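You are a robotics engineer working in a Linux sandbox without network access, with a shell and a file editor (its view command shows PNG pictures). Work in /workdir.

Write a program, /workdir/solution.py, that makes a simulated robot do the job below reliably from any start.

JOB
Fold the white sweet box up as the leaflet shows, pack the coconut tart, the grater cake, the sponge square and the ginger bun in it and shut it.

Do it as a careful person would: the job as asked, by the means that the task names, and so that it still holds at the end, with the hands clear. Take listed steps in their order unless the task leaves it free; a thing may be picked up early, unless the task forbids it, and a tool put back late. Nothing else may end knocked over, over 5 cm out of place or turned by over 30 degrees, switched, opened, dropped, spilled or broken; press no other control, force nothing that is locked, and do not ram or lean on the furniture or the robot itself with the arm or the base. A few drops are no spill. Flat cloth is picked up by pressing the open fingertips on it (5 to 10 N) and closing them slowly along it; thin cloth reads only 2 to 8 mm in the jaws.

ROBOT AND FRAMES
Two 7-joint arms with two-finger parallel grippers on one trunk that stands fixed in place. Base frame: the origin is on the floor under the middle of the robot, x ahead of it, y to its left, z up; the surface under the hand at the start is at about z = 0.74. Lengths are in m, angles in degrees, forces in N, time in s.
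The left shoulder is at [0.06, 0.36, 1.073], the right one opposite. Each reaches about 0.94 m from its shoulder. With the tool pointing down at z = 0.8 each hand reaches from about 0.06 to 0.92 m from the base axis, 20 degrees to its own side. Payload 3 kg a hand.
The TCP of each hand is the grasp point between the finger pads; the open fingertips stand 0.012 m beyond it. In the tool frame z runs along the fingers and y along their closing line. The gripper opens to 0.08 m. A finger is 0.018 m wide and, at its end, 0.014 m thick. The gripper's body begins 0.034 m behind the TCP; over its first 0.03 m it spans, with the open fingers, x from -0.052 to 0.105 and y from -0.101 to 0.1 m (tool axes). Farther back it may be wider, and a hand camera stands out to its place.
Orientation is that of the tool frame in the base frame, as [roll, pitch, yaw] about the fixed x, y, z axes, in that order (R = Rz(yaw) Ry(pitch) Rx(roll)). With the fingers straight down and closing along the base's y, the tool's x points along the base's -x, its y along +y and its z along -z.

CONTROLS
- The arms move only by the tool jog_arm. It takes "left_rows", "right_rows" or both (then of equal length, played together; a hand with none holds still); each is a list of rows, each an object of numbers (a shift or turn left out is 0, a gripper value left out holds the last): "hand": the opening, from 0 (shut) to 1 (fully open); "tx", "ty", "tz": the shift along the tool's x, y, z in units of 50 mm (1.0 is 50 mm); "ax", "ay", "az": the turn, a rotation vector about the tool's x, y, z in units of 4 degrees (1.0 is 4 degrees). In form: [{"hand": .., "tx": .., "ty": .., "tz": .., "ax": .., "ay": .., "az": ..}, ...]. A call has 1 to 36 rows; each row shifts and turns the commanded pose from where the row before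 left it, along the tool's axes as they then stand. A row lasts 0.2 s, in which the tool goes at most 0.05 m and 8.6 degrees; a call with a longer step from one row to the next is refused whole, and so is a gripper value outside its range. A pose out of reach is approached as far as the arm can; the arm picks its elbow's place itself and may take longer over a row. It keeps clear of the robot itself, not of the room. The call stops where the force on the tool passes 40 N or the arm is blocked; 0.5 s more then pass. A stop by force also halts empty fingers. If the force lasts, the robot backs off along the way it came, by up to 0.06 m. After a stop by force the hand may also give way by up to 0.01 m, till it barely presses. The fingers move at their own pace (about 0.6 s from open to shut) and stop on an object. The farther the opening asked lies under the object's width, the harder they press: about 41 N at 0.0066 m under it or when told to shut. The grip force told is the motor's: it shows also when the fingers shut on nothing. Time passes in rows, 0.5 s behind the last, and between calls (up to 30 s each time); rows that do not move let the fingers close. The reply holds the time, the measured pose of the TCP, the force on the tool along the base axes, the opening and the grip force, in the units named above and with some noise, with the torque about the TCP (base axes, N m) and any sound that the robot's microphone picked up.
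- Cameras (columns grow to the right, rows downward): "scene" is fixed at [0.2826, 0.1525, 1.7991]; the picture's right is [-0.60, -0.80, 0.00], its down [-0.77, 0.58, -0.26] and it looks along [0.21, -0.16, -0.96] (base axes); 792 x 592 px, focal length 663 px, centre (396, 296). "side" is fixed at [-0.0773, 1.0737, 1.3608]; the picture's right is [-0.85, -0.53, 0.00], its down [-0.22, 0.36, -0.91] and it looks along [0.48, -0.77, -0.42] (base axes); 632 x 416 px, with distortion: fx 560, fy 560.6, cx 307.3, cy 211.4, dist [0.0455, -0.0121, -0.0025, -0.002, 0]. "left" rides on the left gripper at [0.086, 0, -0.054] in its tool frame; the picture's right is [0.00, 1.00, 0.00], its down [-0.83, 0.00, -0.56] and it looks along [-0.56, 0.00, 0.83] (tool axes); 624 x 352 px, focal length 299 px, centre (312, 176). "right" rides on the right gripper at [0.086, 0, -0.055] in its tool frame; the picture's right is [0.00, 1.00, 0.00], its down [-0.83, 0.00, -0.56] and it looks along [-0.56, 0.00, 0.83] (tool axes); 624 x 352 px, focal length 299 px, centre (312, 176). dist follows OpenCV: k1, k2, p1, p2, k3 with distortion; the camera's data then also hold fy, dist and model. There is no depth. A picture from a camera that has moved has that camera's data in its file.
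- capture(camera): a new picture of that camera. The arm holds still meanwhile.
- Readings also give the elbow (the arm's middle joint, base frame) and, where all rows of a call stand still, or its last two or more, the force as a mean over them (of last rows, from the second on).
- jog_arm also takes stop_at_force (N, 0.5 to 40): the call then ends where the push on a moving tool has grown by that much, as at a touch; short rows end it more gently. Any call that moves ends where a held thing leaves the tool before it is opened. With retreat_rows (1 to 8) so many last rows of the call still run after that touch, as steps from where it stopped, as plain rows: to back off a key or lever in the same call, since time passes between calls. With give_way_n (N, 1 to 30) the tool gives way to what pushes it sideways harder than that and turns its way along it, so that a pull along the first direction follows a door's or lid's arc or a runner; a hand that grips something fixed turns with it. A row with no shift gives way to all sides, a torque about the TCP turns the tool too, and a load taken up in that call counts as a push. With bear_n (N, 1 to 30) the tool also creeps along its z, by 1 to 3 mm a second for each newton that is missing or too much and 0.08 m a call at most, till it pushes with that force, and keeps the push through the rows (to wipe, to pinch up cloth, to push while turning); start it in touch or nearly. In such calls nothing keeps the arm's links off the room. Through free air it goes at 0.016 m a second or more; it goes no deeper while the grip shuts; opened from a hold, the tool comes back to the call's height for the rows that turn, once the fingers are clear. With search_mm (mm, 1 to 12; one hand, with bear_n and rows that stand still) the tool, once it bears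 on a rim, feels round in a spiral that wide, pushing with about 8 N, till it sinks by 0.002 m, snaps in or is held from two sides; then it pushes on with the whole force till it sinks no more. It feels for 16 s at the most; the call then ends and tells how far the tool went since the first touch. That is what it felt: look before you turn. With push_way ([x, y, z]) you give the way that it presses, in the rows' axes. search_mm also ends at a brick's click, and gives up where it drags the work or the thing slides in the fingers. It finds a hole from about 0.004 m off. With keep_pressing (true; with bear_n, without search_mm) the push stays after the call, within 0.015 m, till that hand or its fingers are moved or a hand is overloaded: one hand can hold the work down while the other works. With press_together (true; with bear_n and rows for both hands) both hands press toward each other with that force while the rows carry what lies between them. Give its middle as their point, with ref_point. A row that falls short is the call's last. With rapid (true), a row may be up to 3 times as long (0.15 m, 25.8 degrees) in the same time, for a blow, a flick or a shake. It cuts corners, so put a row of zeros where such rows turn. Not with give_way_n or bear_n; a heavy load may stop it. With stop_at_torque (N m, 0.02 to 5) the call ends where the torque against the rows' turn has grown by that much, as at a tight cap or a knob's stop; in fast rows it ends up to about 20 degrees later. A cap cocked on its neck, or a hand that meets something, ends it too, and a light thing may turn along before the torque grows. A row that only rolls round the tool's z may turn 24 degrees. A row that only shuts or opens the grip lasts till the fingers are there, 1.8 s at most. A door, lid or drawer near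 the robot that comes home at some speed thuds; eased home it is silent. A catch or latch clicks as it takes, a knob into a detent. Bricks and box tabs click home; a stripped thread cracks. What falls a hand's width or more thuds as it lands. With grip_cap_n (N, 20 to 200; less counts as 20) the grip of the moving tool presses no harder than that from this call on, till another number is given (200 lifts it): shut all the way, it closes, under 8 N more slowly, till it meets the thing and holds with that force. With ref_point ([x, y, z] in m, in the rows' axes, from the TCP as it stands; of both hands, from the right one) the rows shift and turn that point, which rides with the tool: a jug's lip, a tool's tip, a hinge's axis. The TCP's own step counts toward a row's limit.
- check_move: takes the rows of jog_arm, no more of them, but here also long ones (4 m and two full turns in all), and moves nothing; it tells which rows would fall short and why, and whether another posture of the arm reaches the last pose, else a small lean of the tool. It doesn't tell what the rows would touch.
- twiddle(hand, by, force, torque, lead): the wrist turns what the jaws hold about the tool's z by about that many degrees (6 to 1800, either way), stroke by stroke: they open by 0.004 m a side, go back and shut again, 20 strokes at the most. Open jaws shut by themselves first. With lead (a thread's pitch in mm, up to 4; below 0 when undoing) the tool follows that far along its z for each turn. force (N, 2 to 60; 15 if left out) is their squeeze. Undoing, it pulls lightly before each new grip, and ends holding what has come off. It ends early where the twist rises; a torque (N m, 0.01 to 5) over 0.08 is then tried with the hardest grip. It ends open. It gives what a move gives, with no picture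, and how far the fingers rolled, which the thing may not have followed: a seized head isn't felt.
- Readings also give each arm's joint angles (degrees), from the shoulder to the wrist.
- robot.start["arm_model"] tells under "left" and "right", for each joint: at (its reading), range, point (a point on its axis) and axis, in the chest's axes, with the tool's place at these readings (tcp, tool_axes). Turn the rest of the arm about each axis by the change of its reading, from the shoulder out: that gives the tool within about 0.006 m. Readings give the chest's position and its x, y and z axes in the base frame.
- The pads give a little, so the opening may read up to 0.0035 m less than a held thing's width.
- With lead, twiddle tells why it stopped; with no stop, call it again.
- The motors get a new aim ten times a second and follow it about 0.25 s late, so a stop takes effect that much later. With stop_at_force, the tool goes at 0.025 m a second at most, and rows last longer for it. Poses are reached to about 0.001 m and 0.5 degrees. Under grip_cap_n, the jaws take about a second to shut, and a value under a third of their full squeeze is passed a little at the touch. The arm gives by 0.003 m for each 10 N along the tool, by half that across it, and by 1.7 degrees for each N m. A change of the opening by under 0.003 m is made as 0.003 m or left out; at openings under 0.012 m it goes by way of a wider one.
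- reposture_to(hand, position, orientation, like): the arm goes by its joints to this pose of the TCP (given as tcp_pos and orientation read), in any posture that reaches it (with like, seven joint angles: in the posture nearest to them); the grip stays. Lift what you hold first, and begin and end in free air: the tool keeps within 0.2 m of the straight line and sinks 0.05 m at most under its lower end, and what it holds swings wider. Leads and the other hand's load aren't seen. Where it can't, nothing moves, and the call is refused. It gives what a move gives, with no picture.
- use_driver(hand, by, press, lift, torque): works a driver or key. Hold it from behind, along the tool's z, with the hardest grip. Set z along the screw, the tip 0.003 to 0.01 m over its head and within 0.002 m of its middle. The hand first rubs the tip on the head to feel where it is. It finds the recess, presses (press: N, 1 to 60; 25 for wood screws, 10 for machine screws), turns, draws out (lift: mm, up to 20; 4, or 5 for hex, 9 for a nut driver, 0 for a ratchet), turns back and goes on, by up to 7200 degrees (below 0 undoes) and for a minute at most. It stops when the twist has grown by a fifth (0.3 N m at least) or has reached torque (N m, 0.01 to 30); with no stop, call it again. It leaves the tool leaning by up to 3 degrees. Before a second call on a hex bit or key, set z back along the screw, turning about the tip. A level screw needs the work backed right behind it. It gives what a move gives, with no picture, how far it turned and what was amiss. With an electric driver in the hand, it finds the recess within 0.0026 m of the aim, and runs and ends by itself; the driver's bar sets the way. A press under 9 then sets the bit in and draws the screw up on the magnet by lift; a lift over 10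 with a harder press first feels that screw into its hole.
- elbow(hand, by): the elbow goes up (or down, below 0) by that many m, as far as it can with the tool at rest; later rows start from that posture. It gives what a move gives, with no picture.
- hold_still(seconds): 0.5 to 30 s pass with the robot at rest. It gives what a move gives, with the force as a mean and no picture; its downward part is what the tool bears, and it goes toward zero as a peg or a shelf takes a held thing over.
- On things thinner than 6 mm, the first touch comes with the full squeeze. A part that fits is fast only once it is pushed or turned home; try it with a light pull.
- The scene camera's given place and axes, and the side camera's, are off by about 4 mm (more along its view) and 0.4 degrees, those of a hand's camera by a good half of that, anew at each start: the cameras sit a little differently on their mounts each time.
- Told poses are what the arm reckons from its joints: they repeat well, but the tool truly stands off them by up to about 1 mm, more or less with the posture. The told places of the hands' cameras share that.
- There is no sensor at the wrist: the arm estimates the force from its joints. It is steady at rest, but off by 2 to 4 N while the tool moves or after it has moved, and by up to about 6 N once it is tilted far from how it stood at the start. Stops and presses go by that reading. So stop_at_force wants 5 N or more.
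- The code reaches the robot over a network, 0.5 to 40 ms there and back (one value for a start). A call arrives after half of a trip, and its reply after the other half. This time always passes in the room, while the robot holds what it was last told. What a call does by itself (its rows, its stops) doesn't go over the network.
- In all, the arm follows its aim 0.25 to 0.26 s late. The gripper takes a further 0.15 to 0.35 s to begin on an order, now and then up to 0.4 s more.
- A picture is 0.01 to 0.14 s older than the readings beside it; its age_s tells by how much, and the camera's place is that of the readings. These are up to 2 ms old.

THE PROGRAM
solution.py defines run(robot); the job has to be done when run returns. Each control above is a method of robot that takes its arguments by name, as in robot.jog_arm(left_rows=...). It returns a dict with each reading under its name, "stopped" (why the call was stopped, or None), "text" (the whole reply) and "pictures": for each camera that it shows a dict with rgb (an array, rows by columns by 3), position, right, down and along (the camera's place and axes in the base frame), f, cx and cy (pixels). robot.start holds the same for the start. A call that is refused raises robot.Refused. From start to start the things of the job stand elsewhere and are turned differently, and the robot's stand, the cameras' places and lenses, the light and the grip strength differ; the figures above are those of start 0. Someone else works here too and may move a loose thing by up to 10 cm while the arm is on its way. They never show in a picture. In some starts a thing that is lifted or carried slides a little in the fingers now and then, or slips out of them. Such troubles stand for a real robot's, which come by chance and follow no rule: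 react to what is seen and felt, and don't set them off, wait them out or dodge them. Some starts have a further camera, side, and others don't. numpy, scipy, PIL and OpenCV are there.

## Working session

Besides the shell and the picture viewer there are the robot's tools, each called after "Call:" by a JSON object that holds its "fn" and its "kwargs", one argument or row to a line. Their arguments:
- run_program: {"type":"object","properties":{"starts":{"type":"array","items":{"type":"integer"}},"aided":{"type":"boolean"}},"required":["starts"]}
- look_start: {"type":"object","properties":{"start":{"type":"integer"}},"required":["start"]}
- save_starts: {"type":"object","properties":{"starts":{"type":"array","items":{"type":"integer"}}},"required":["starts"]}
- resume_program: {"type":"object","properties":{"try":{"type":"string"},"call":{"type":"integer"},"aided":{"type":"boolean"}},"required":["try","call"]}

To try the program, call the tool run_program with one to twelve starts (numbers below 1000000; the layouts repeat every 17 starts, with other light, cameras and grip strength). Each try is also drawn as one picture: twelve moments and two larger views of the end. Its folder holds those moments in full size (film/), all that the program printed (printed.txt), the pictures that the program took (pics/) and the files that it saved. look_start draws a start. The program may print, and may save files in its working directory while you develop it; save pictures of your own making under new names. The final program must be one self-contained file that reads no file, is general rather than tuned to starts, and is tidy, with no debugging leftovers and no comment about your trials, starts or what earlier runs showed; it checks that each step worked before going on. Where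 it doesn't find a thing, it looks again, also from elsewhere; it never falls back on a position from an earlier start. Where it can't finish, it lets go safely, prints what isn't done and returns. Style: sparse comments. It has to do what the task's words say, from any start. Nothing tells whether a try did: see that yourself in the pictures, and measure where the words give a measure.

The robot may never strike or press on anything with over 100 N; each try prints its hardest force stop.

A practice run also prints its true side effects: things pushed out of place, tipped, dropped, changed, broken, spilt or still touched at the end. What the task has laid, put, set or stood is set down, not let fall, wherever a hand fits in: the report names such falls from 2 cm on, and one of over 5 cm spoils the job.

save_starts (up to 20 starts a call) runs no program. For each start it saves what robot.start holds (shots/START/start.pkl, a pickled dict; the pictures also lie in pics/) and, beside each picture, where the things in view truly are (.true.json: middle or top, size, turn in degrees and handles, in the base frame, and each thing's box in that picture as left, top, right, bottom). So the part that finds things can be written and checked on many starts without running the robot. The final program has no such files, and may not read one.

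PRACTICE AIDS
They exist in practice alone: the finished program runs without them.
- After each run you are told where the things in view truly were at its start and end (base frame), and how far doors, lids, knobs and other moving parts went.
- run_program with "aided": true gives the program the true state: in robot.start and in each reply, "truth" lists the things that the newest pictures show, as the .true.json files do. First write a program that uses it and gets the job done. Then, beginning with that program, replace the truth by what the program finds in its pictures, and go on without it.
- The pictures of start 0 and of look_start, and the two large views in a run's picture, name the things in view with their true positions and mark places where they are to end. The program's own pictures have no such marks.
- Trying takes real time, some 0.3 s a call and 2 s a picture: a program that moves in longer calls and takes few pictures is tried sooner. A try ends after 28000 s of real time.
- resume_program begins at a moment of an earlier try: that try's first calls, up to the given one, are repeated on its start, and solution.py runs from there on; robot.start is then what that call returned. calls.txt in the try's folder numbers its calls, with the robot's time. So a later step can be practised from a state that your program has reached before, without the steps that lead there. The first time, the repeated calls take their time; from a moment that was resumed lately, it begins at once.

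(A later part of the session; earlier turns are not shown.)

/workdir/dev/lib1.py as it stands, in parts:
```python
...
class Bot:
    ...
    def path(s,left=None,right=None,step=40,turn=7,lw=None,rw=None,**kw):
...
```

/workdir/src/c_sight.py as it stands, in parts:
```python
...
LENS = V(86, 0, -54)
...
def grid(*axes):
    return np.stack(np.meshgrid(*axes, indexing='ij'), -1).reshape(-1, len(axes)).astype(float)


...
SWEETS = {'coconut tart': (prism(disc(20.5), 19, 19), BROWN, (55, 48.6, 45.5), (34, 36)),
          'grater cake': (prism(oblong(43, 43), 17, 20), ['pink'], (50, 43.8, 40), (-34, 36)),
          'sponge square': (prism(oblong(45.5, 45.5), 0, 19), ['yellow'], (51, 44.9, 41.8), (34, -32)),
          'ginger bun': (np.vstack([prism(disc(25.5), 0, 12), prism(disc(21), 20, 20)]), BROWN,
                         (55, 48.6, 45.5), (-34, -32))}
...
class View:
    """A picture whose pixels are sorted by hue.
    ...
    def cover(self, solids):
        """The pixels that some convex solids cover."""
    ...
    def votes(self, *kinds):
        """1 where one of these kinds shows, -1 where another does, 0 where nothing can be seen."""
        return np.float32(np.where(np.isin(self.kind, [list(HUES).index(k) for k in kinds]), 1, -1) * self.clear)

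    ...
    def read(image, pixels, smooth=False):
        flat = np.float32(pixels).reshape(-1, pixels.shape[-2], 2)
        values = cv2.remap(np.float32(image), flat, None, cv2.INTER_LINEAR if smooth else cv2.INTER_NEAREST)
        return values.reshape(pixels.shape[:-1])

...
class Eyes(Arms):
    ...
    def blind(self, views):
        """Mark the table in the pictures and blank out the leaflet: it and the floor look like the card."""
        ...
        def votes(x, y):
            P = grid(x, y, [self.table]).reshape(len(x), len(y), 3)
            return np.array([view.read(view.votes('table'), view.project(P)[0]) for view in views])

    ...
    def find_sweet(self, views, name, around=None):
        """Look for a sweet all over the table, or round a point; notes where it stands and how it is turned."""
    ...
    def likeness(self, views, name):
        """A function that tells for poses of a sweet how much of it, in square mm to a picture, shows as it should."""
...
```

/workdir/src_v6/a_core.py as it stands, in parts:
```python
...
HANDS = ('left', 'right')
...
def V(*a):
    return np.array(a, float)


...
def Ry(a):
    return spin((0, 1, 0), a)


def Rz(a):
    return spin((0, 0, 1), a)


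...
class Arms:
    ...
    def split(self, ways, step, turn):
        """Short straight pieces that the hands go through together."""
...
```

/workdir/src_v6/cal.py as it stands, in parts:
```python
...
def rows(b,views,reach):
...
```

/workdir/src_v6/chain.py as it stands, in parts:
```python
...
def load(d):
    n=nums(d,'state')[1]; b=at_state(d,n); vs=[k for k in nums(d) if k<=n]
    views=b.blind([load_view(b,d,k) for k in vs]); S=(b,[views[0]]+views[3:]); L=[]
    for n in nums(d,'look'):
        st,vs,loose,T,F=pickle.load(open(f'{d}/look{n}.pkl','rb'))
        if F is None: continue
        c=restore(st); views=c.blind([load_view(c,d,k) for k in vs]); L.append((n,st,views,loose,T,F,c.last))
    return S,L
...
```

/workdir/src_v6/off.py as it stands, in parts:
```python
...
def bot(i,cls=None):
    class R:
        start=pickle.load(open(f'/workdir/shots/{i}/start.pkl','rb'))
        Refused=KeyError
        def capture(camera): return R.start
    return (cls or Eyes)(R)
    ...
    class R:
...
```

View /tmp/m.png

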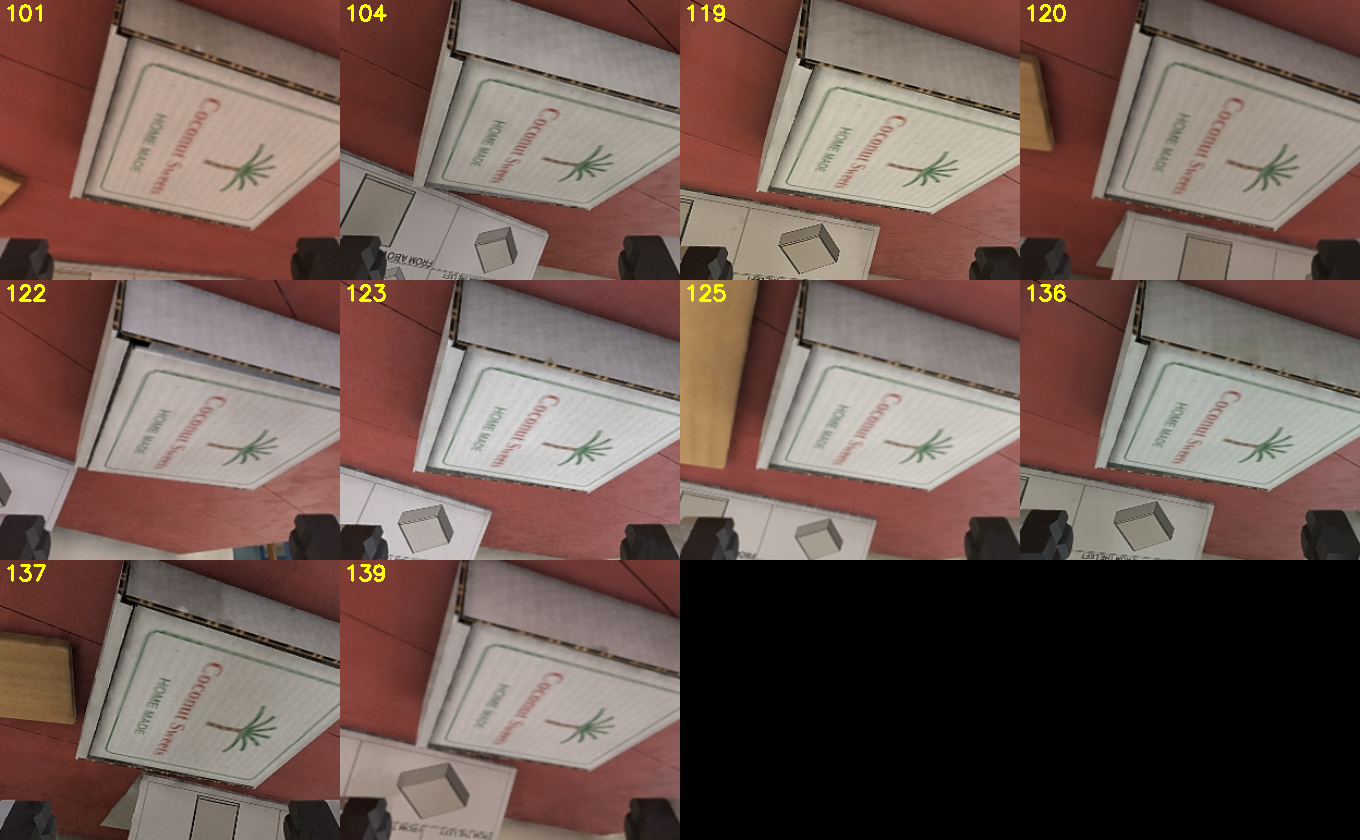

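```bash
cd /workdir; cat src/b_box.py; cat runs/167_start88/log.txt | tail -30; ls runs/166_start122/pics | tail -60 | tr '\n' ' '; cat runs/166_start122/printed.txt; cat src/ed.py
```

```text
# ---------------------------------------------------------------- the blank

def symmetric(half):
    """An outline that is the same on either side of the v axis."""
    return half + [(-u, v) for u, v in half[::-1]]


WING = [(77, 142), (85, 144.5), (92, 149.5), (100, 157.5), (110, 172.5), (117.3, 187.5), (117.3, 276), (77, 291.5)]
TAB = [(28, -188), (29, -190.7), (59, -190.7), (60, -188)]
# name: (parent, a point of its crease, the way it runs from there, outline on the flat blank)
PANELS = {'base': (None, None, None, symmetric([(81.5, -86.5), (81.5, 86.5)])),
          'front': ('base', (0, -86.5), -90, symmetric([(82, -135.5), (82, -86.5)])),
          'top': ('front', (0, -135.5), -90, symmetric([(78, -141.5), (78, -135.5)])),
          'inner': ('top', (0, -141.5), -90, symmetric(TAB + [(75, -188), (78, -141.5)])),
          'back': ('base', (0, 86.5), 90, symmetric([(81, 86.5), (81, 135.5)])),
          'lid': ('back', (0, 135.5), 90, symmetric([(77, 135.5), (77, 298)])),
          'flap': ('lid', (0, 298), 90, symmetric([(72, 298), (60, 338)]))}
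SIDES = {1: 'far', -1: 'near'}
ENDS = {1: 'back', -1: 'front'}
PANELS.update({
    f'{side} {part}': (parent, (s * point[0], point[1]), way, [(s * u, v) for u, v in outline])
    for s, side in SIDES.items() for part, parent, point, way, outline in (
        ('side', 'base', (81.5, 0), 90 - 90 * s, [(81.5, -83), (130, -83), (130, 84), (81.5, 84)]),
        ('back ear', side + ' side', (0, 84), 90, [(84, 84), (128, 84), (128, 120), (118, 140), (84, 140)]),
        ('front ear', side + ' side', (0, -83), -90, [(84, -142), (118, -142), (128, -122), (128, -83), (84, -83)]),
        ('wing', 'lid', (77, 0), 90 - 90 * s, WING))})
CREASES = list(PANELS)[1:]
LEAST = V(*[-25 if 'ear' in name.split() else 0 for name in CREASES])
WINGS = ('far wing', 'near wing')
LID = ('back', 'lid', 'flap', *WINGS)
SLABS = {name: np.array([(u, v, z) for z in (0, 3) for u, v in panel[3]], float) for name, panel in PANELS.items()}


def folded(name, angles):
    """The transform that takes a panel from its place on the flat blank to its place at these crease angles."""
    parent, point, way, _ = PANELS[name]
    if parent is None:
        return np.eye(4)
    return folded(parent, angles) @ hinge(V(*point, 1.5), spin((sind(way), -cosd(way), 0), angles.get(name, 0)))


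def hinge(point, R):
    T = np.zeros(R.shape[:-2] + (4, 4))
    T[..., :3, :3], T[..., :3, 3], T[..., 3, 3] = R, point - R @ point, 1
    return T


def riding(name, angles, pose):
    """Where a pose that is given on the flat blank ends up when it rides on a panel."""
    T = folded(name, angles)
    return T[:3, 3] + T[:3, :3] @ pose[0], T[:3, :3] @ pose[1]


def spot_on(name, angles, u, v, z):
    return riding(name, angles, (V(u, v, z), np.eye(3)))[0]


def corners(angles):
    """The corners of each panel in the work frame."""
    return {name: SLABS[name] @ T[:3, :3].T + T[:3, 3] for name in PANELS for T in [folded(name, angles)]}


def rim_points():
    """Points along the edges of both faces of each panel, with what tells the edge's outward side."""
    rows = []
    for k, panel in enumerate(PANELS.values()):
        outline = np.array(panel[3], float)
        for a, b in zip(outline, np.roll(outline, -1, 0)):
            n = int(np.linalg.norm(b - a) / 7)
            for t in (np.arange(n) + 0.5) / max(n, 1):
                p = a + (b - a) * t
                rows += [(k, [(*p, z, 1), (*(p + (b - a) / n / 4), z, 1), (*p, 3 - z, 1), (*outline.mean(0), 1.5, 1)])
                         for z in (0, 3)]
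    return np.array([k for k, _ in rows]), np.array([points for _, points in rows])


RIM_PANEL, RIM = rim_points()


def astride(u, v, way, roll):
    """On the flat blank: the jaws on the card's faces with their tips at (u, v), reaching in from `way`."""
    return at((u, v, 1.5), (0, 0, 12), tool(way, 90, roll))
641 plan r (50, 0) room 60
643 repost right [-13.7   1.7  17.  119.   -0.6  57.  -30.9] [  1.9   1.6   1.5 119.   -0.4  56.8 -31.1]
645 DROPPED coconut tart True [106.4  17.4  25. ] {'yaw': -92.0, 'tilt': 72, 'size': [0.052, 0.052, 0.02], 'foot_top_z': [0.727, 0.802]} boxyaw 19
645 DROPPED grater cake True [ -71.  -101.5   21. ] {'yaw': 20.0, 'tilt': 90, 'size': [0.046, 0.042, 0.02], 'foot_top_z': [0.74, 0.782]} boxyaw 19
645 DROPPED sponge square True [  20.4 -100.7   22. ] {'yaw': 20.0, 'tilt': 90, 'size': [0.047, 0.044, 0.02], 'foot_top_z': [0.74, 0.784]} boxyaw 19
645 DROPPED ginger bun True [-149.7   18.3    9. ] {'yaw': -24.0, 'tilt': 176, 'size': [0.052, 0.052, 0.02], 'foot_top_z': [0.737, 0.762]} boxyaw 19
645 look slr d1 sh0.92 [561. 121.  20.] err[ 0.1  1.  -0.3] WT=89(84) IW=90(95) LB=93(88) 0.2s
views [638, 641, 645]
645 plan l (-60, 0) room 60
646 repost right [ 15.5   1.7 -12.4 118.9   0.1  57.1 -31.8] [  1.1   1.7   2.4 119.   -0.4  57.  -31.1]
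648 repost left [-19.8   1.2  10.4 114.5  -0.2  62.1 -29.3] [ -8.2   1.1  -1.4 114.6   0.   61.9 -29.7]
650 plan l (0, 0) room 60
652 plan l (70, 20) room 60
close coconut tart [650, 652, 654]
654 plan l (-60, 0) room 60
656 plan l (0, 0) room 60
658 plan r (70, 0) room 60
659 repost left [ 12.6  -0.6  -9.8 117.    0.   61.   12.9] [  1.   -0.3   2.1 116.8  -0.4  61.1  13.2]
close grater cake [656, 658, 662]
662 plan r (-60, 0) room 60
664 plan r (0, 0) room 60
666 plan r (70, 0) room 60
close sponge square [664, 666, 668]
668 plan r (-60, 0) room 60
671 plan r (0, 0) room 60
673 plan r (70, 0) room 60
close ginger bun [671, 673, 675]
678 repost right [ 22.5   1.  -15.3 126.6   0.1  50.  -37.7] [  5.3   0.8   1.7 126.7  -0.1  50.  -37.8]
STATE 679
END t=956 pics 23
729_left.json 729_left.png 732_left.json 732_left.png 735_left.json 735_left.png 738_left.json 738_left.png 758_scene.json 758_scene.png 759_left.json 759_left.png 760_right.json 760_right.png 769_left.json 769_left.png 775_right.json 775_right.png 777_right.json 777_right.png 799_scene.json 799_scene.png 800_left.json 800_left.png 801_right.json 801_right.png 810_right.json 810_right.png 814_scene.json 814_scene.png 815_left.json 815_left.png 816_right.json 816_right.png 823_scene.json 823_scene.png 824_left.json 824_left.png 825_right.json 825_right.png 838_scene.json 838_scene.png 839_left.json 839_left.png 840_right.json 840_right.png 848_scene.json 848_scene.png 851_left.json 851_left.png 856_right.json 856_right.png 858_right.json 858_right.png 859_scene.json 859_scene.png 867_right.json 867_right.png 868_scene.json 868_scene.png While packing the grater cake: the grater cake is not between the jaws
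While packing the sponge square: stopped in row 2 (right hand): the force on the tool passed its limit at 58 N (the readings are from after the stop); the commanded pose is now the measured one
Done.
def sub(f,a,b,n=1):
    f='/workdir/src/'+{'A':'a_core.py','B':'b_box.py','C':'c_sight.py','D':'d_steps.py','G':'dbg.py'}.get(f,f)
    s=open(f).read(); assert s.count(a)>=1,(f,a); assert n==0 or s.count(a)==n,(f,a,s.count(a)); open(f,'w').write(s.replace(a,b))
def cut(f,a,b,new):
    f='/workdir/src/'+{'A':'a_core.py','B':'b_box.py','C':'c_sight.py','D':'d_steps.py','G':'dbg.py'}.get(f,f)
    s=open(f).read(); assert s.count(a)==1,(f,a,s.count(a)); i=s.index(a); j=s.index(b,i+1); open(f,'w').write(s[:i]+new+s[j:])
```

```bash
cd /workdir; cat runs/166_start122/pics/760_right.json; echo; tail -5 runs/166_start122/calls.txt | cut -c1-200; grep -n "capture" runs/166_start122/calls.txt | sed -n '95,150p' | cut -c1-90 | tr '\n' ';'
```

```text
{"position": [0.4082, -0.6628, 1.1243], "right": [0.0042, 0.9988, -0.0491], "down": [0.7849, 0.0271, 0.619], "along": [0.6195, -0.0411, -0.7839], "f": 299.1, "cx": 312.0, "cy": 176.0, "age_s": 0.028}
821 1108.7 s capture
822 1110.5 s jog_arm
823 1111.5 s jog_arm
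824 1114.2 s reposture_to
825 1115.9 s reposture_to
442:442 608.0 s capture;443:443 608.0 s capture;451:451 631.1 s capture;452:452 631.3 s capture;453:453 631.4 s capture;458:458 639.7 s capture;459:459 639.8 s capture;468:468 652.1 s capture;469:469 652.2 s capture;472:472 660.6 s capture;474:474 662.3 s capture;495:495 684.4 s capture;496:496 684.5 s capture;497:497 684.6 s capture;506:506 695.4 s capture;509:509 700.7 s capture;511:511 702.4 s capture;547:547 747.1 s capture;550:550 751.1 s capture;555:555 760.4 s capture;558:558 765.4 s capture;559:559 765.6 s capture;560:560 765.7 s capture;563:563 773.8 s capture;565:565 775.4 s capture;587:587 800.6 s capture;588:588 800.8 s capture;589:589 800.9 s capture;598:598 811.5 s capture;601:601 817.4 s capture;603:603 819.1 s capture;629:629 849.6 s capture;630:630 849.8 s capture;631:631 849.8 s capture;641:641 861.8 s capture;644:644 866.1 s capture;647:647 869.3 s capture;649:649 871.6 s capture;653:653 875.6 s capture;655:655 877.6 s capture;660:660 883.3 s capture;662:662 885.9 s capture;666:666 892.9 s capture;672:672 905.5 s capture;675:675 911.0 s capture;678:678 913.7 s capture;680:680 915.9 s capture;684:684 922.0 s capture;687:687 926.5 s capture;690:690 929.1 s capture;692:692 931.2 s capture;712:712 950.8 s capture;713:713 950.9 s capture;714:714 951.0 s capture;723:723 964.6 s capture;729:729 976.6 s capture;
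```

```bash
cd /workdir; cat > /tmp/sag.py <<'E'
import sys,re,glob,json; sys.path.insert(0,'/workdir/src')
import off
from off import *
from PIL import Image
M=np.array([(0,1,0),(-0.83,0,-0.56),(-0.56,0,0.83)]).T
M=M/np.linalg.norm(M,axis=0)
ims=[]
for d in sorted(sum([glob.glob(f'runs/{a}*') for a in sys.argv[1:]],[])):
    P=sorted(glob.glob(d+'/pics/*.json'),key=lambda p:int(p.split('/')[-1].split('_')[0]))
    out=[]
    for f in P:
        n,cam=f.split('/')[-1][:-5].split('_'); n=int(n)
        if cam not in HANDS or n<450: continue
        J=json.load(open(f))
        if abs(J['position'][2]-0.8525)>0.003 or not any(os.path.exists(f'{d}/pics/{n-k:03d}_scene.json') for k in (1,2)): continue
        A=np.array([J[k] for k in ('right','down','along')]).T; R=A@M.T
        if R[2,2]>-0.999: continue
        p=1000*V(*J['position'])-R@(LENS-(0,0,0.7*(cam=='right')))
        J['rgb']=np.array(Image.open(f[:-5]+'.png').convert('RGB'))
        b=bot(0,Job); b.top=(200,-700,1000); b.spot=V(3000,0,0)
        v=View(cam,J,np.zeros(13),np.zeros((7,6)),[V(0.63,0.11)])
        finger = np.vstack([grid((-11, 11), (-2, 16), [14]), grid((-15, 15), (-2, 32), [-30])])
        v.clear&=~v.cover([p+((finger+(0,22.5,0))*(1,s,1))@R.T for s in (1,-1)]); b.blind([v])
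        res=[]
        for name in SWEETS:
            sc=b.likeness([v],name); rows=grid(np.arange(-9,10,3),np.arange(-6,19,1.5),np.arange(-40,41,10))
            s=sc(p+(rows[:,:1]*(1,0,0)+(rows[:,1:2]+7)*(0,0,1))@R.T,R@Ry(rows[:,2]+180))
            res.append((s.max(),name,rows[s.argmax()]))
        s,name,row=max(res,key=lambda r:r[0]); out.append(f'{n}{cam[0]} {name[:3]} {s:.0f} {row}')
        if abs(row[1])>3 or abs(row[2])>10:
            im=cv2.resize(J['rgb'][100:,150:-150,::-1],(300,233)); cv2.putText(im,d[-3:]+' '+out[-1][:8]+str(row),(2,16),0,.5,(0,255,255),1); ims.append(im)
    print(d[5:],' | '.join(out))
if ims:
    ims=ims[:20]
    while len(ims)%5: ims.append(ims[0]*0)
    cv2.imwrite('/tmp/m.png',np.vstack([np.hstack(ims[i:i+5]) for i in range(0,len(ims),5)]))
E
python /tmp/sag.py 165_ 166_
```

```text
165_start100 559r coc 1194 [ -9.    7.5 -10. ] | 597r gra 1538 [-9.  9.  0.] | 650l gra 1642 [-9. 15.  0.] | 692r spo 1902 [ -9.   13.5 -40. ] | 728r gin 1035 [ -9.   9. -30.]
165_start89 587r coc 1136 [ -9.    7.5 -10. ] | 629r gra 1658 [-9. 15.  0.] | 671r spo 1934 [ -9.  15. -40.] | 709r gin 1364 [ -9.  12. -40.]
165_start90 555r coc 1152 [ -9.   10.5 -10. ] | 597r gra 1599 [-9.  13.5  0. ] | 633r spo 2000 [ -9.  18. -30.] | 669r gin 1553 [ -9.   16.5 -40. ]
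165_start91 553l coc 971 [-9.  10.5  0. ] | 631r spo 1863 [ -9.  12. -40.] | 670l coc 1258 [  0.  12. -40.]
165_start92 560r coc 794 [ -9.    4.5 -10. ] | 602r gra 1491 [-9.  6.  0.] | 692r spo 1885 [ -9.  15. -40.] | 729r gin 1080 [ -9.    7.5 -30. ]
165_start93 579r coc 987 [ -9.   6. -10.] | 616r gra 1429 [-9.   4.5  0. ] | 653r spo 1938 [ -9.  15. -40.] | 690r gin 1554 [ -9.  12. -40.]
165_start94 541r gin 1070 [ -9.   9. -30.] | 578r gra 1536 [-9.   7.5  0. ] | 615r spo 2044 [ -9.  18. -30.] | 651r gin 1552 [ -9.  12. -40.]
165_start95 556r coc 1319 [ -9.   10.5 -10. ] | 598r gra 1576 [-9. 12.  0.] | 634r spo 1968 [ -9.   16.5 -40. ] | 676r gin 1396 [ -9.  15. -40.]
165_start96 575r coc 803 [-9. 18. 10.] | 617r gra 1528 [-9.  9.  0.] | 660r spo 1985 [ -9.  18. -40.] | 699r gin 954 [-9. 18. 20.]
165_start97 587r coc 967 [-9. 18.  0.] | 629r gra 1498 [-9. 12.  0.] | 665r spo 1925 [ -9.  18. -40.] | 701r gin 1126 [ -9.  18. -20.]
165_start98 549r coc 1201 [ -9.   9. -10.] | 586r gra 1404 [-9.   7.5  0. ] | 623r spo 1956 [ -9.  18. -40.] | 662r gin 1565 [ -9.   13.5 -40. ]
165_start99 576r coc 934 [-9.  16.5 10. ] | 613r gra 1384 [-9.  10.5 10. ] | 650r spo 1911 [ -9.  15. -40.] | 686r gin 906 [-9.  16.5 20. ]
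166_start101 547r coc 1034 [ -9.   9. -10.] | 589r gra 1480 [-9.   7.5  0. ] | 631r spo 1968 [ -9.   16.5 -40. ] | 671r gin 1711 [ -9.  15. -40.]
166_start104 564r coc 935 [-9. 12.  0.] | 604r gra 1535 [-9.  9.  0.] | 642r spo 1844 [ -9.   13.5 -40. ] | 689r gin 939 [-9.  16.5 20. ]
166_start119 540r coc 1148 [ -9.    4.5 -10. ] | 582r gra 1515 [-9.  6.  0.] | 625r spo 1843 [ -9.  12. -40.] | 662r gin 1211 [ -9.   13.5 -40. ]
166_start120 634r coc 1075 [ -9.    7.5 -10. ] | 675r gra 1421 [-9.  9.  0.] | 716r spo 1987 [ -9.  18. -40.] | 759r gin 1658 [ -9.   13.5 -40. ]
166_start122 540r coc 973 [ -9.    7.5 -10. ] | 633r gra 1732 [-3. 18.  0.] | 676r spo 1914 [ -3.  18. -10.] | 759l spo 1723 [ -9.   10.5 -40. ] | 801r gin 1051 [-9. 18. 20.]
166_start123 538r coc 1146 [ -9.   6. -10.] | 580r gra 1518 [-9.   7.5  0. ] | 630r spo 1915 [ -9.   16.5 -40. ] | 668r gin 962 [ -9.  18. -40.]
166_start125 565l coc 1049 [ -9.   6. -10.] | 606r gra 1493 [-9.  10.5  0. ] | 643r spo 1896 [ -9.  18. -40.] | 682l coc 1270 [  3.   6. -40.]
166_start136 540r coc 989 [-9. 18. 10.] | 582r gra 1595 [-9. 12.  0.] | 624r spo 2016 [ -9.  18. -30.] | 662r gin 907 [-9. 18. 20.]
166_start137 612r coc 1157 [ -9.   9. -10.] | 655r gra 1416 [-9.  6.  0.] | 698r spo 1979 [ -9.  18. -40.] | 735r gin 1374 [ -9.  15. -40.]
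166_start139 576r coc 1170 [ -9.    7.5 -10. ] | 618r gra 1543 [-9.   7.5  0. ] | 655r spo 1928 [ -9.  15. -40.] | 692r gin 1299 [ -9.  12. -40.]
```

```bash
cd /workdir; python - <<'E'
s=open('/tmp/sag.py').read()
a=s.index("            sc=b.likeness"); b=s.index("            res.append")
s=s[:a]+"""            shape,col=SWEETS[name][:2]; vote=v.votes(*col); rows=grid(np.arange(-6,7,2),np.arange(-4,17,1),[0])
            s=np.array([vote[v.cover([p+((shape-(0,0,10))@Ry(180+t).T+(x,0,7+z))@R.T])].sum() for x,z,t in rows])
"""+s[b:]
open('/tmp/sag.py','w').write(s)
E
python /tmp/sag.py 165_ 166_
```

```text
165_start100 559r coc 7445 [ 2. -1.  0.] | 597r gra 10367 [2. 3. 0.] | 650l gra 11221 [6. 5. 0.] | 692r spo 15904 [-2.  3.  0.] | 728r gin 9096 [-6.  4.  0.]
165_start89 587r coc 7653 [2. 0. 0.] | 629r gra 11193 [6. 4. 0.] | 671r spo 16269 [ 2. -1.  0.] | 709r gin 12273 [-6.  4.  0.]
165_start90 555r coc 6928 [4. 1. 0.] | 597r gra 10871 [6. 2. 0.] | 633r spo 15535 [-2.  8.  0.] | 669r gin 12228 [-4.  7.  0.]
165_start91 553l coc 4728 [-6.  8.  0.] | 631r spo 16779 [ 2. -4.  0.] | 670l gin 8056 [-6. 10.  0.]
165_start92 560r coc 5837 [-4.  2.  0.] | 602r gra 10908 [ 6. -2.  0.] | 692r spo 14965 [-4.  5.  0.] | 729r gin 9323 [-6.  4.  0.]
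165_start93 579r coc 5905 [-2.  1.  0.] | 616r gra 10653 [ 2. -1.  0.] | 653r spo 16004 [-2.  4.  0.] | 690r gin 12965 [-2.  1.  0.]
165_start94 541r gin 8749 [-4.  4.  0.] | 578r gra 11473 [ 6. -1.  0.] | 615r spo 16180 [2. 6. 0.] | 651r gin 13000 [-2.  3.  0.]
165_start95 556r coc 7100 [2. 2. 0.] | 598r gra 11039 [6. 1. 0.] | 634r spo 15424 [-2.  6.  0.] | 676r gin 11046 [-4.  7.  0.]
165_start96 575r coc 824 [-6. 10.  0.] | 617r gra 10958 [6. 0. 0.] | 660r spo 15413 [0. 5. 0.] | 699r coc 7538 [ 6. 16.  0.]
165_start97 587r coc 4014 [-6. 13.  0.] | 629r gra 10204 [4. 4. 0.] | 665r spo 14131 [-6. 12.  0.] | 701r gin 8549 [-6. 11.  0.]
165_start98 549r coc 6589 [-2.  4.  0.] | 586r gra 10119 [-2.  5.  0.] | 623r spo 14811 [-6. 10.  0.] | 662r gin 12369 [-6.  7.  0.]
165_start99 576r coc 3779 [-6.  8.  0.] | 613r gra 10187 [-2.  4.  0.] | 650r spo 14785 [-6.  8.  0.] | 686r coc 7819 [ 6. 14.  0.]
166_start101 547r gin 8024 [-6.  6.  0.] | 589r gra 11395 [ 6. -2.  0.] | 631r spo 16276 [0. 3. 0.] | 671r gin 15251 [ 2. -1.  0.]
166_start104 564r coc 3979 [-6.  7.  0.] | 604r gra 10750 [2. 3. 0.] | 642r spo 15095 [-4.  3.  0.] | 689r coc 7649 [ 6. 15.  0.]
166_start119 540r coc 6823 [ 0. -1.  0.] | 582r gra 11248 [ 6. -3.  0.] | 625r spo 15949 [-2.  0.  0.] | 662r gin 9916 [-6.  6.  0.]
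166_start120 634r gin 8279 [-6.  4.  0.] | 675r gra 11450 [6. 0. 0.] | 716r spo 16867 [2. 2. 0.] | 759r gin 13935 [-4.  5.  0.]
166_start122 540r coc 5358 [-2.  3.  0.] | 633r gra 11980 [ 6. 12.  0.] | 676r spo 15108 [ 0. 13.  0.] | 759l spo 14618 [-6.  3.  0.] | 801r gin 8454 [-6.  7.  0.]
166_start123 538r coc 6381 [0. 0. 0.] | 580r gra 10918 [ 6. -2.  0.] | 630r spo 15025 [-2.  4.  0.] | 668r gin 8295 [-6.  4.  0.]
166_start125 565l coc 7113 [0. 0. 0.] | 606r gra 10347 [-2.  8.  0.] | 643r spo 14895 [-4. 11.  0.] | 682l gin 10733 [-6.  6.  0.]
166_start136 540r coc 2441 [-6. 10.  0.] | 582r gra 10967 [6. 2. 0.] | 624r spo 15333 [0. 7. 0.] | 662r coc 7173 [ 6. 16.  0.]
166_start137 612r coc 6647 [-2.  4.  0.] | 655r gra 10900 [4. 0. 0.] | 698r spo 15392 [-2.  6.  0.] | 735r gin 11513 [-6.  7.  0.]
166_start139 576r coc 7122 [-2.  3.  0.] | 618r gra 11125 [ 6. -1.  0.] | 655r spo 15351 [-4.  7.  0.] | 692r gin 10967 [-6.  6.  0.]
```

View /tmp/m.png

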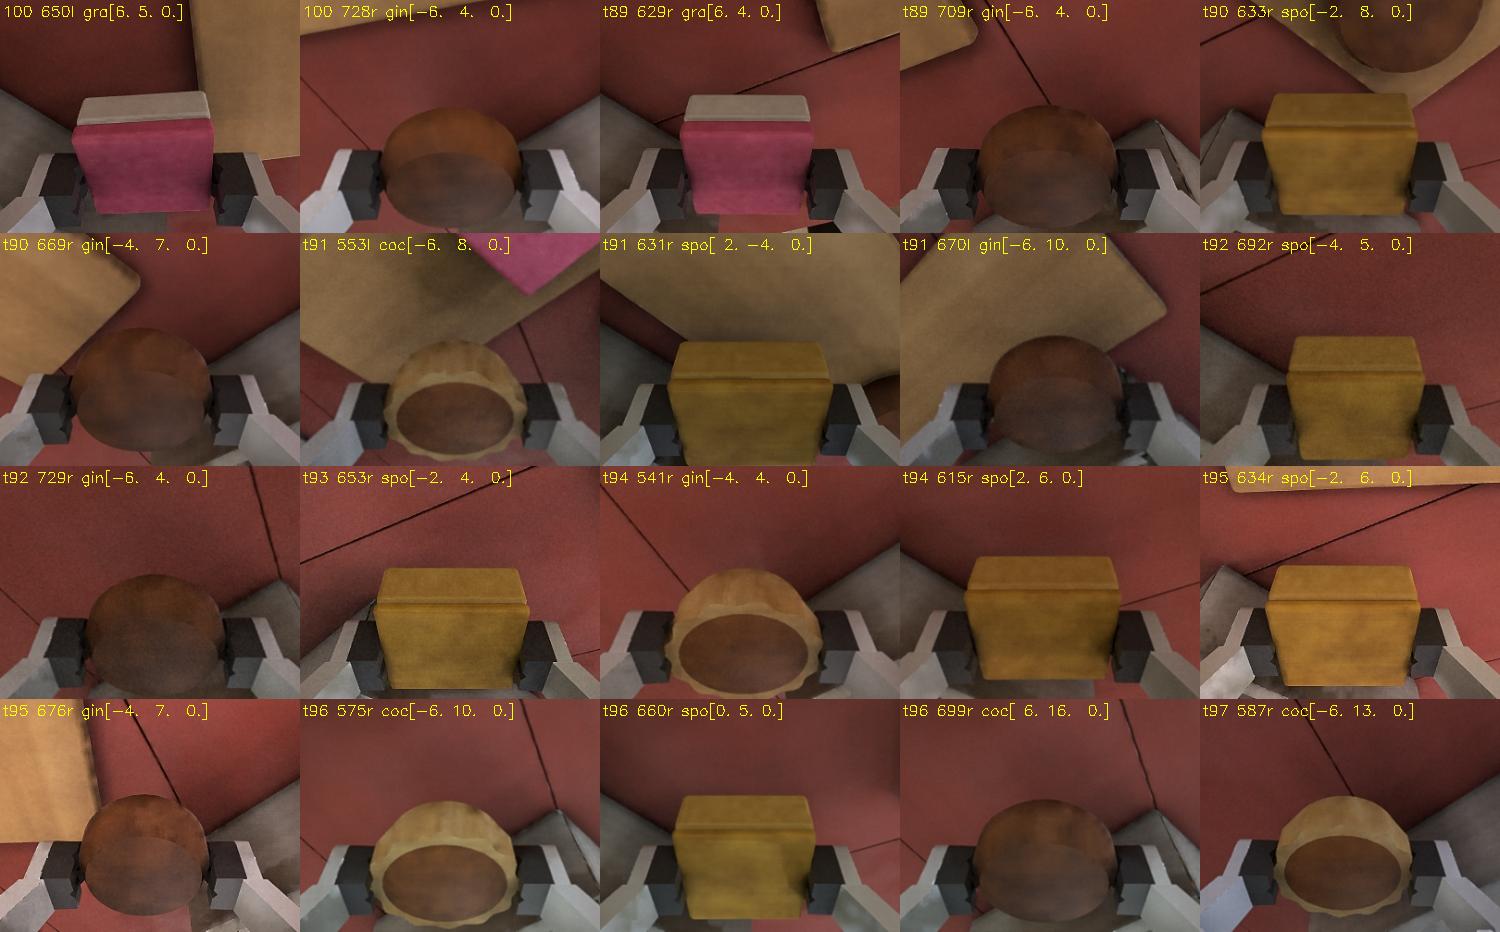

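```bash
cd /workdir; cat > /tmp/sag.py <<'E'
import sys,re,glob,json; sys.path.insert(0,'/workdir/src')
import off
from off import *
from PIL import Image
M=np.array([(0,1,0),(-0.83,0,-0.56),(-0.56,0,0.83)]).T
M=M/np.linalg.norm(M,axis=0)
ims=[]
def load(f,b,w,casts):
    cam=f.split('_')[-1][:-5]; J=json.load(open(f))
    A=np.array([J[k] for k in ('right','down','along')]).T; R=A@M.T
    p=1000*V(*J['position'])-R@(LENS-(0,0,0.7*(cam=='right')))
    J['rgb']=np.array(Image.open(f[:-5]+'.png').convert('RGB'))
    v=View(cam,J,np.zeros(13),np.zeros((7,6)),casts); v.rgb=J['rgb']
    finger = np.vstack([grid((-11, 11), (-2, 16), [14]), grid((-15, 15), (-2, 32), [-30])])
    v.clear&=~v.cover([p+((finger+(0,w/2,0))*(1,s,1))@R.T for s in (1,-1)]); b.blind([v])
    return v,p,R
for d in sorted(sum([glob.glob(f'runs/{a}*') for a in sys.argv[1:]],[])):
    P=sorted(glob.glob(d+'/pics/*.json'),key=lambda p:int(p.split('/')[-1].split('_')[0]))
    out=[]
    for f in P:
        n,cam=f.split('/')[-1][:-5].split('_'); n=int(n)
        if cam not in HANDS or n<450: continue
        J=json.load(open(f))
        if abs(J['position'][2]-0.8525)>0.003 or not any(os.path.exists(f'{d}/pics/{n-k:03d}_scene.json') for k in (1,2)): continue
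        if (np.array([J[k] for k in ('right','down','along')]).T@M.T)[2,2]>-0.999: continue
        b=bot(0,Job); b.top=(200,-700,1000); b.spot=V(3000,0,0); casts=[V(0.63,0.11)]
        prev=[g for g in P[:P.index(f)] if cam in g.split('/')[-1]]
        for g in prev[-7:-1]: load(g,b,68,casts)
        v0,p0,R0=load(prev[-1],b,68,casts); v,p,R=load(f,b,45,casts)
        p0=p0-(0,0,24); b.table=p0[2]-17 if R0[2,2]<-.99 else 752
        res=[]
        for name in SWEETS:
            b.sweets={}
            if b.find_sweet([v0],name,p0) and np.linalg.norm((b.sweets[name][0]-p0)[:2])<9:
                shape,col=SWEETS[name][:2]; vote=v.votes(*col); point,turn=b.sweets[name]
                solid=(point+shape@Rz(turn).T-p0)@R0; solid[:,1]-=solid[:,1].mean()
                Z=np.arange(-8,20,.5); s=np.array([vote[v.cover([p+(solid+(0,0,z))@R.T])].sum() for z in Z])
                res.append((s.max(),name,Z[s.argmax()]))
        if not res: out.append(f'{n} none'); continue
        s,name,z=max(res,key=lambda r:r[0]); out.append(f'{n}{cam[0]} {name[:3]} {s:.0f} {z}'+' L'*bool(R0[2,2]>-.99))
        if abs(z)>2.6:
          for w in (v0,v):
            im=cv2.resize(w.rgb[100:,150:-150,::-1],(250,195)); cv2.putText(im,d[-3:]+' '+out[-1],(2,16),0,.5,(0,255,255),1); ims.append(im)
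    print(d[5:],' | '.join(out))
if ims:
    ims=ims[:24]
    while len(ims)%6: ims.append(ims[0]*0)
    cv2.imwrite('/tmp/m.png',np.vstack([np.hstack(ims[i:i+6]) for i in range(0,len(ims),6)]))
E
python /tmp/sag.py 165_ 166_
```

```text
165_start100 559r coc 5927 -0.5 | 597r gra 10408 4.0 | 650l gra 11027 7.0 | 692r spo 15583 2.0 | 728r gin 7103 -8.0
165_start89 587r coc 7633 -0.5 | 629r gra 10854 6.5 | 671r spo 16228 -1.0 | 709r gin 9776 -8.0
165_start90 555r coc 6985 0.5 | 597r gra 10816 3.0 | 633r spo 14691 4.0 | 669r gin 11577 2.0
165_start91 553l coc 6018 2.0 | 631r spo 16598 0.5 | 670l gin 7595 6.5
165_start92 560r coc 7061 -0.5 | 602r gra 10227 3.0 | 692r spo 13677 0.5 | 729r gin 9225 2.0
165_start93 579r coc 7533 0.0 | 616r gra 10632 0.5 | 653r spo 15859 3.5 | 690r gin 13834 -3.0 L
165_start94 541r gin 7354 0.5 | 578r gra 11296 0.5 | 615r spo 15808 6.0 | 651r gin 11996 -0.5
165_start95 556r coc 6688 1.5 | 598r gra 10880 3.0 | 634r spo 14805 2.0 | 676r gin 8780 1.0
165_start96 575r coc 7287 1.5 | 617r gra 10573 3.5 | 660r spo 15176 3.5 | 699r gin 9871 2.5
165_start97 587r coc 6178 4.0 | 629r gra 10083 4.0 | 665r spo 12602 5.5 | 701r gin 8764 6.5
165_start98 549r coc 6724 1.5 | 586r gra 9927 2.5 | 623r spo 13664 6.5 | 662r gin 12396 -2.0 L
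165_start99 576r coc 6704 2.5 | 613r gra 10007 2.0 | 650r spo 13419 3.0 | 686r gin 9090 4.5
166_start101 547r coc 7739 0.5 | 589r gra 10748 1.0 | 631r spo 16236 1.5 | 671r gin 15134 -0.5 L
166_start104 564 none | 604r gra 10788 2.5 | 642r spo 14428 1.0 | 689r gin 8947 2.0
166_start119 540r coc 7694 -1.0 | 582r gra 10544 2.5 | 625r spo 15685 -1.0 | 662r gin 12146 3.5
166_start120 634r coc 8039 -0.5 | 675r gra 11203 1.0 | 716r spo 16776 1.5 | 759r gin 13026 1.0
166_start122 540r coc 2910 0.5 | 633r gra 11323 13.0 | 676r spo 14648 10.5 | 759 none | 801r gin 5386 2.5
166_start123 538r coc 7066 0.0 | 580r gra 10426 2.5 | 630r spo 15076 3.5 | 668r gin 9317 -8.0
166_start125 565l coc 7250 -1.5 | 606r gra 9859 3.5 | 643r spo 13376 6.5 | 682l gin 9988 2.0
166_start136 540r coc 7331 1.0 | 582r gra 10802 3.0 | 624r spo 14607 5.5 | 662r gin 8846 5.0
166_start137 612r coc 7071 2.0 | 655r gra 10593 2.5 | 698r spo 14702 3.5 | 735r gin 11812 4.5
166_start139 576r coc 7163 0.5 | 618r gra 10695 2.0 | 655r spo 14052 3.0 | 692r gin 10789 3.5
```

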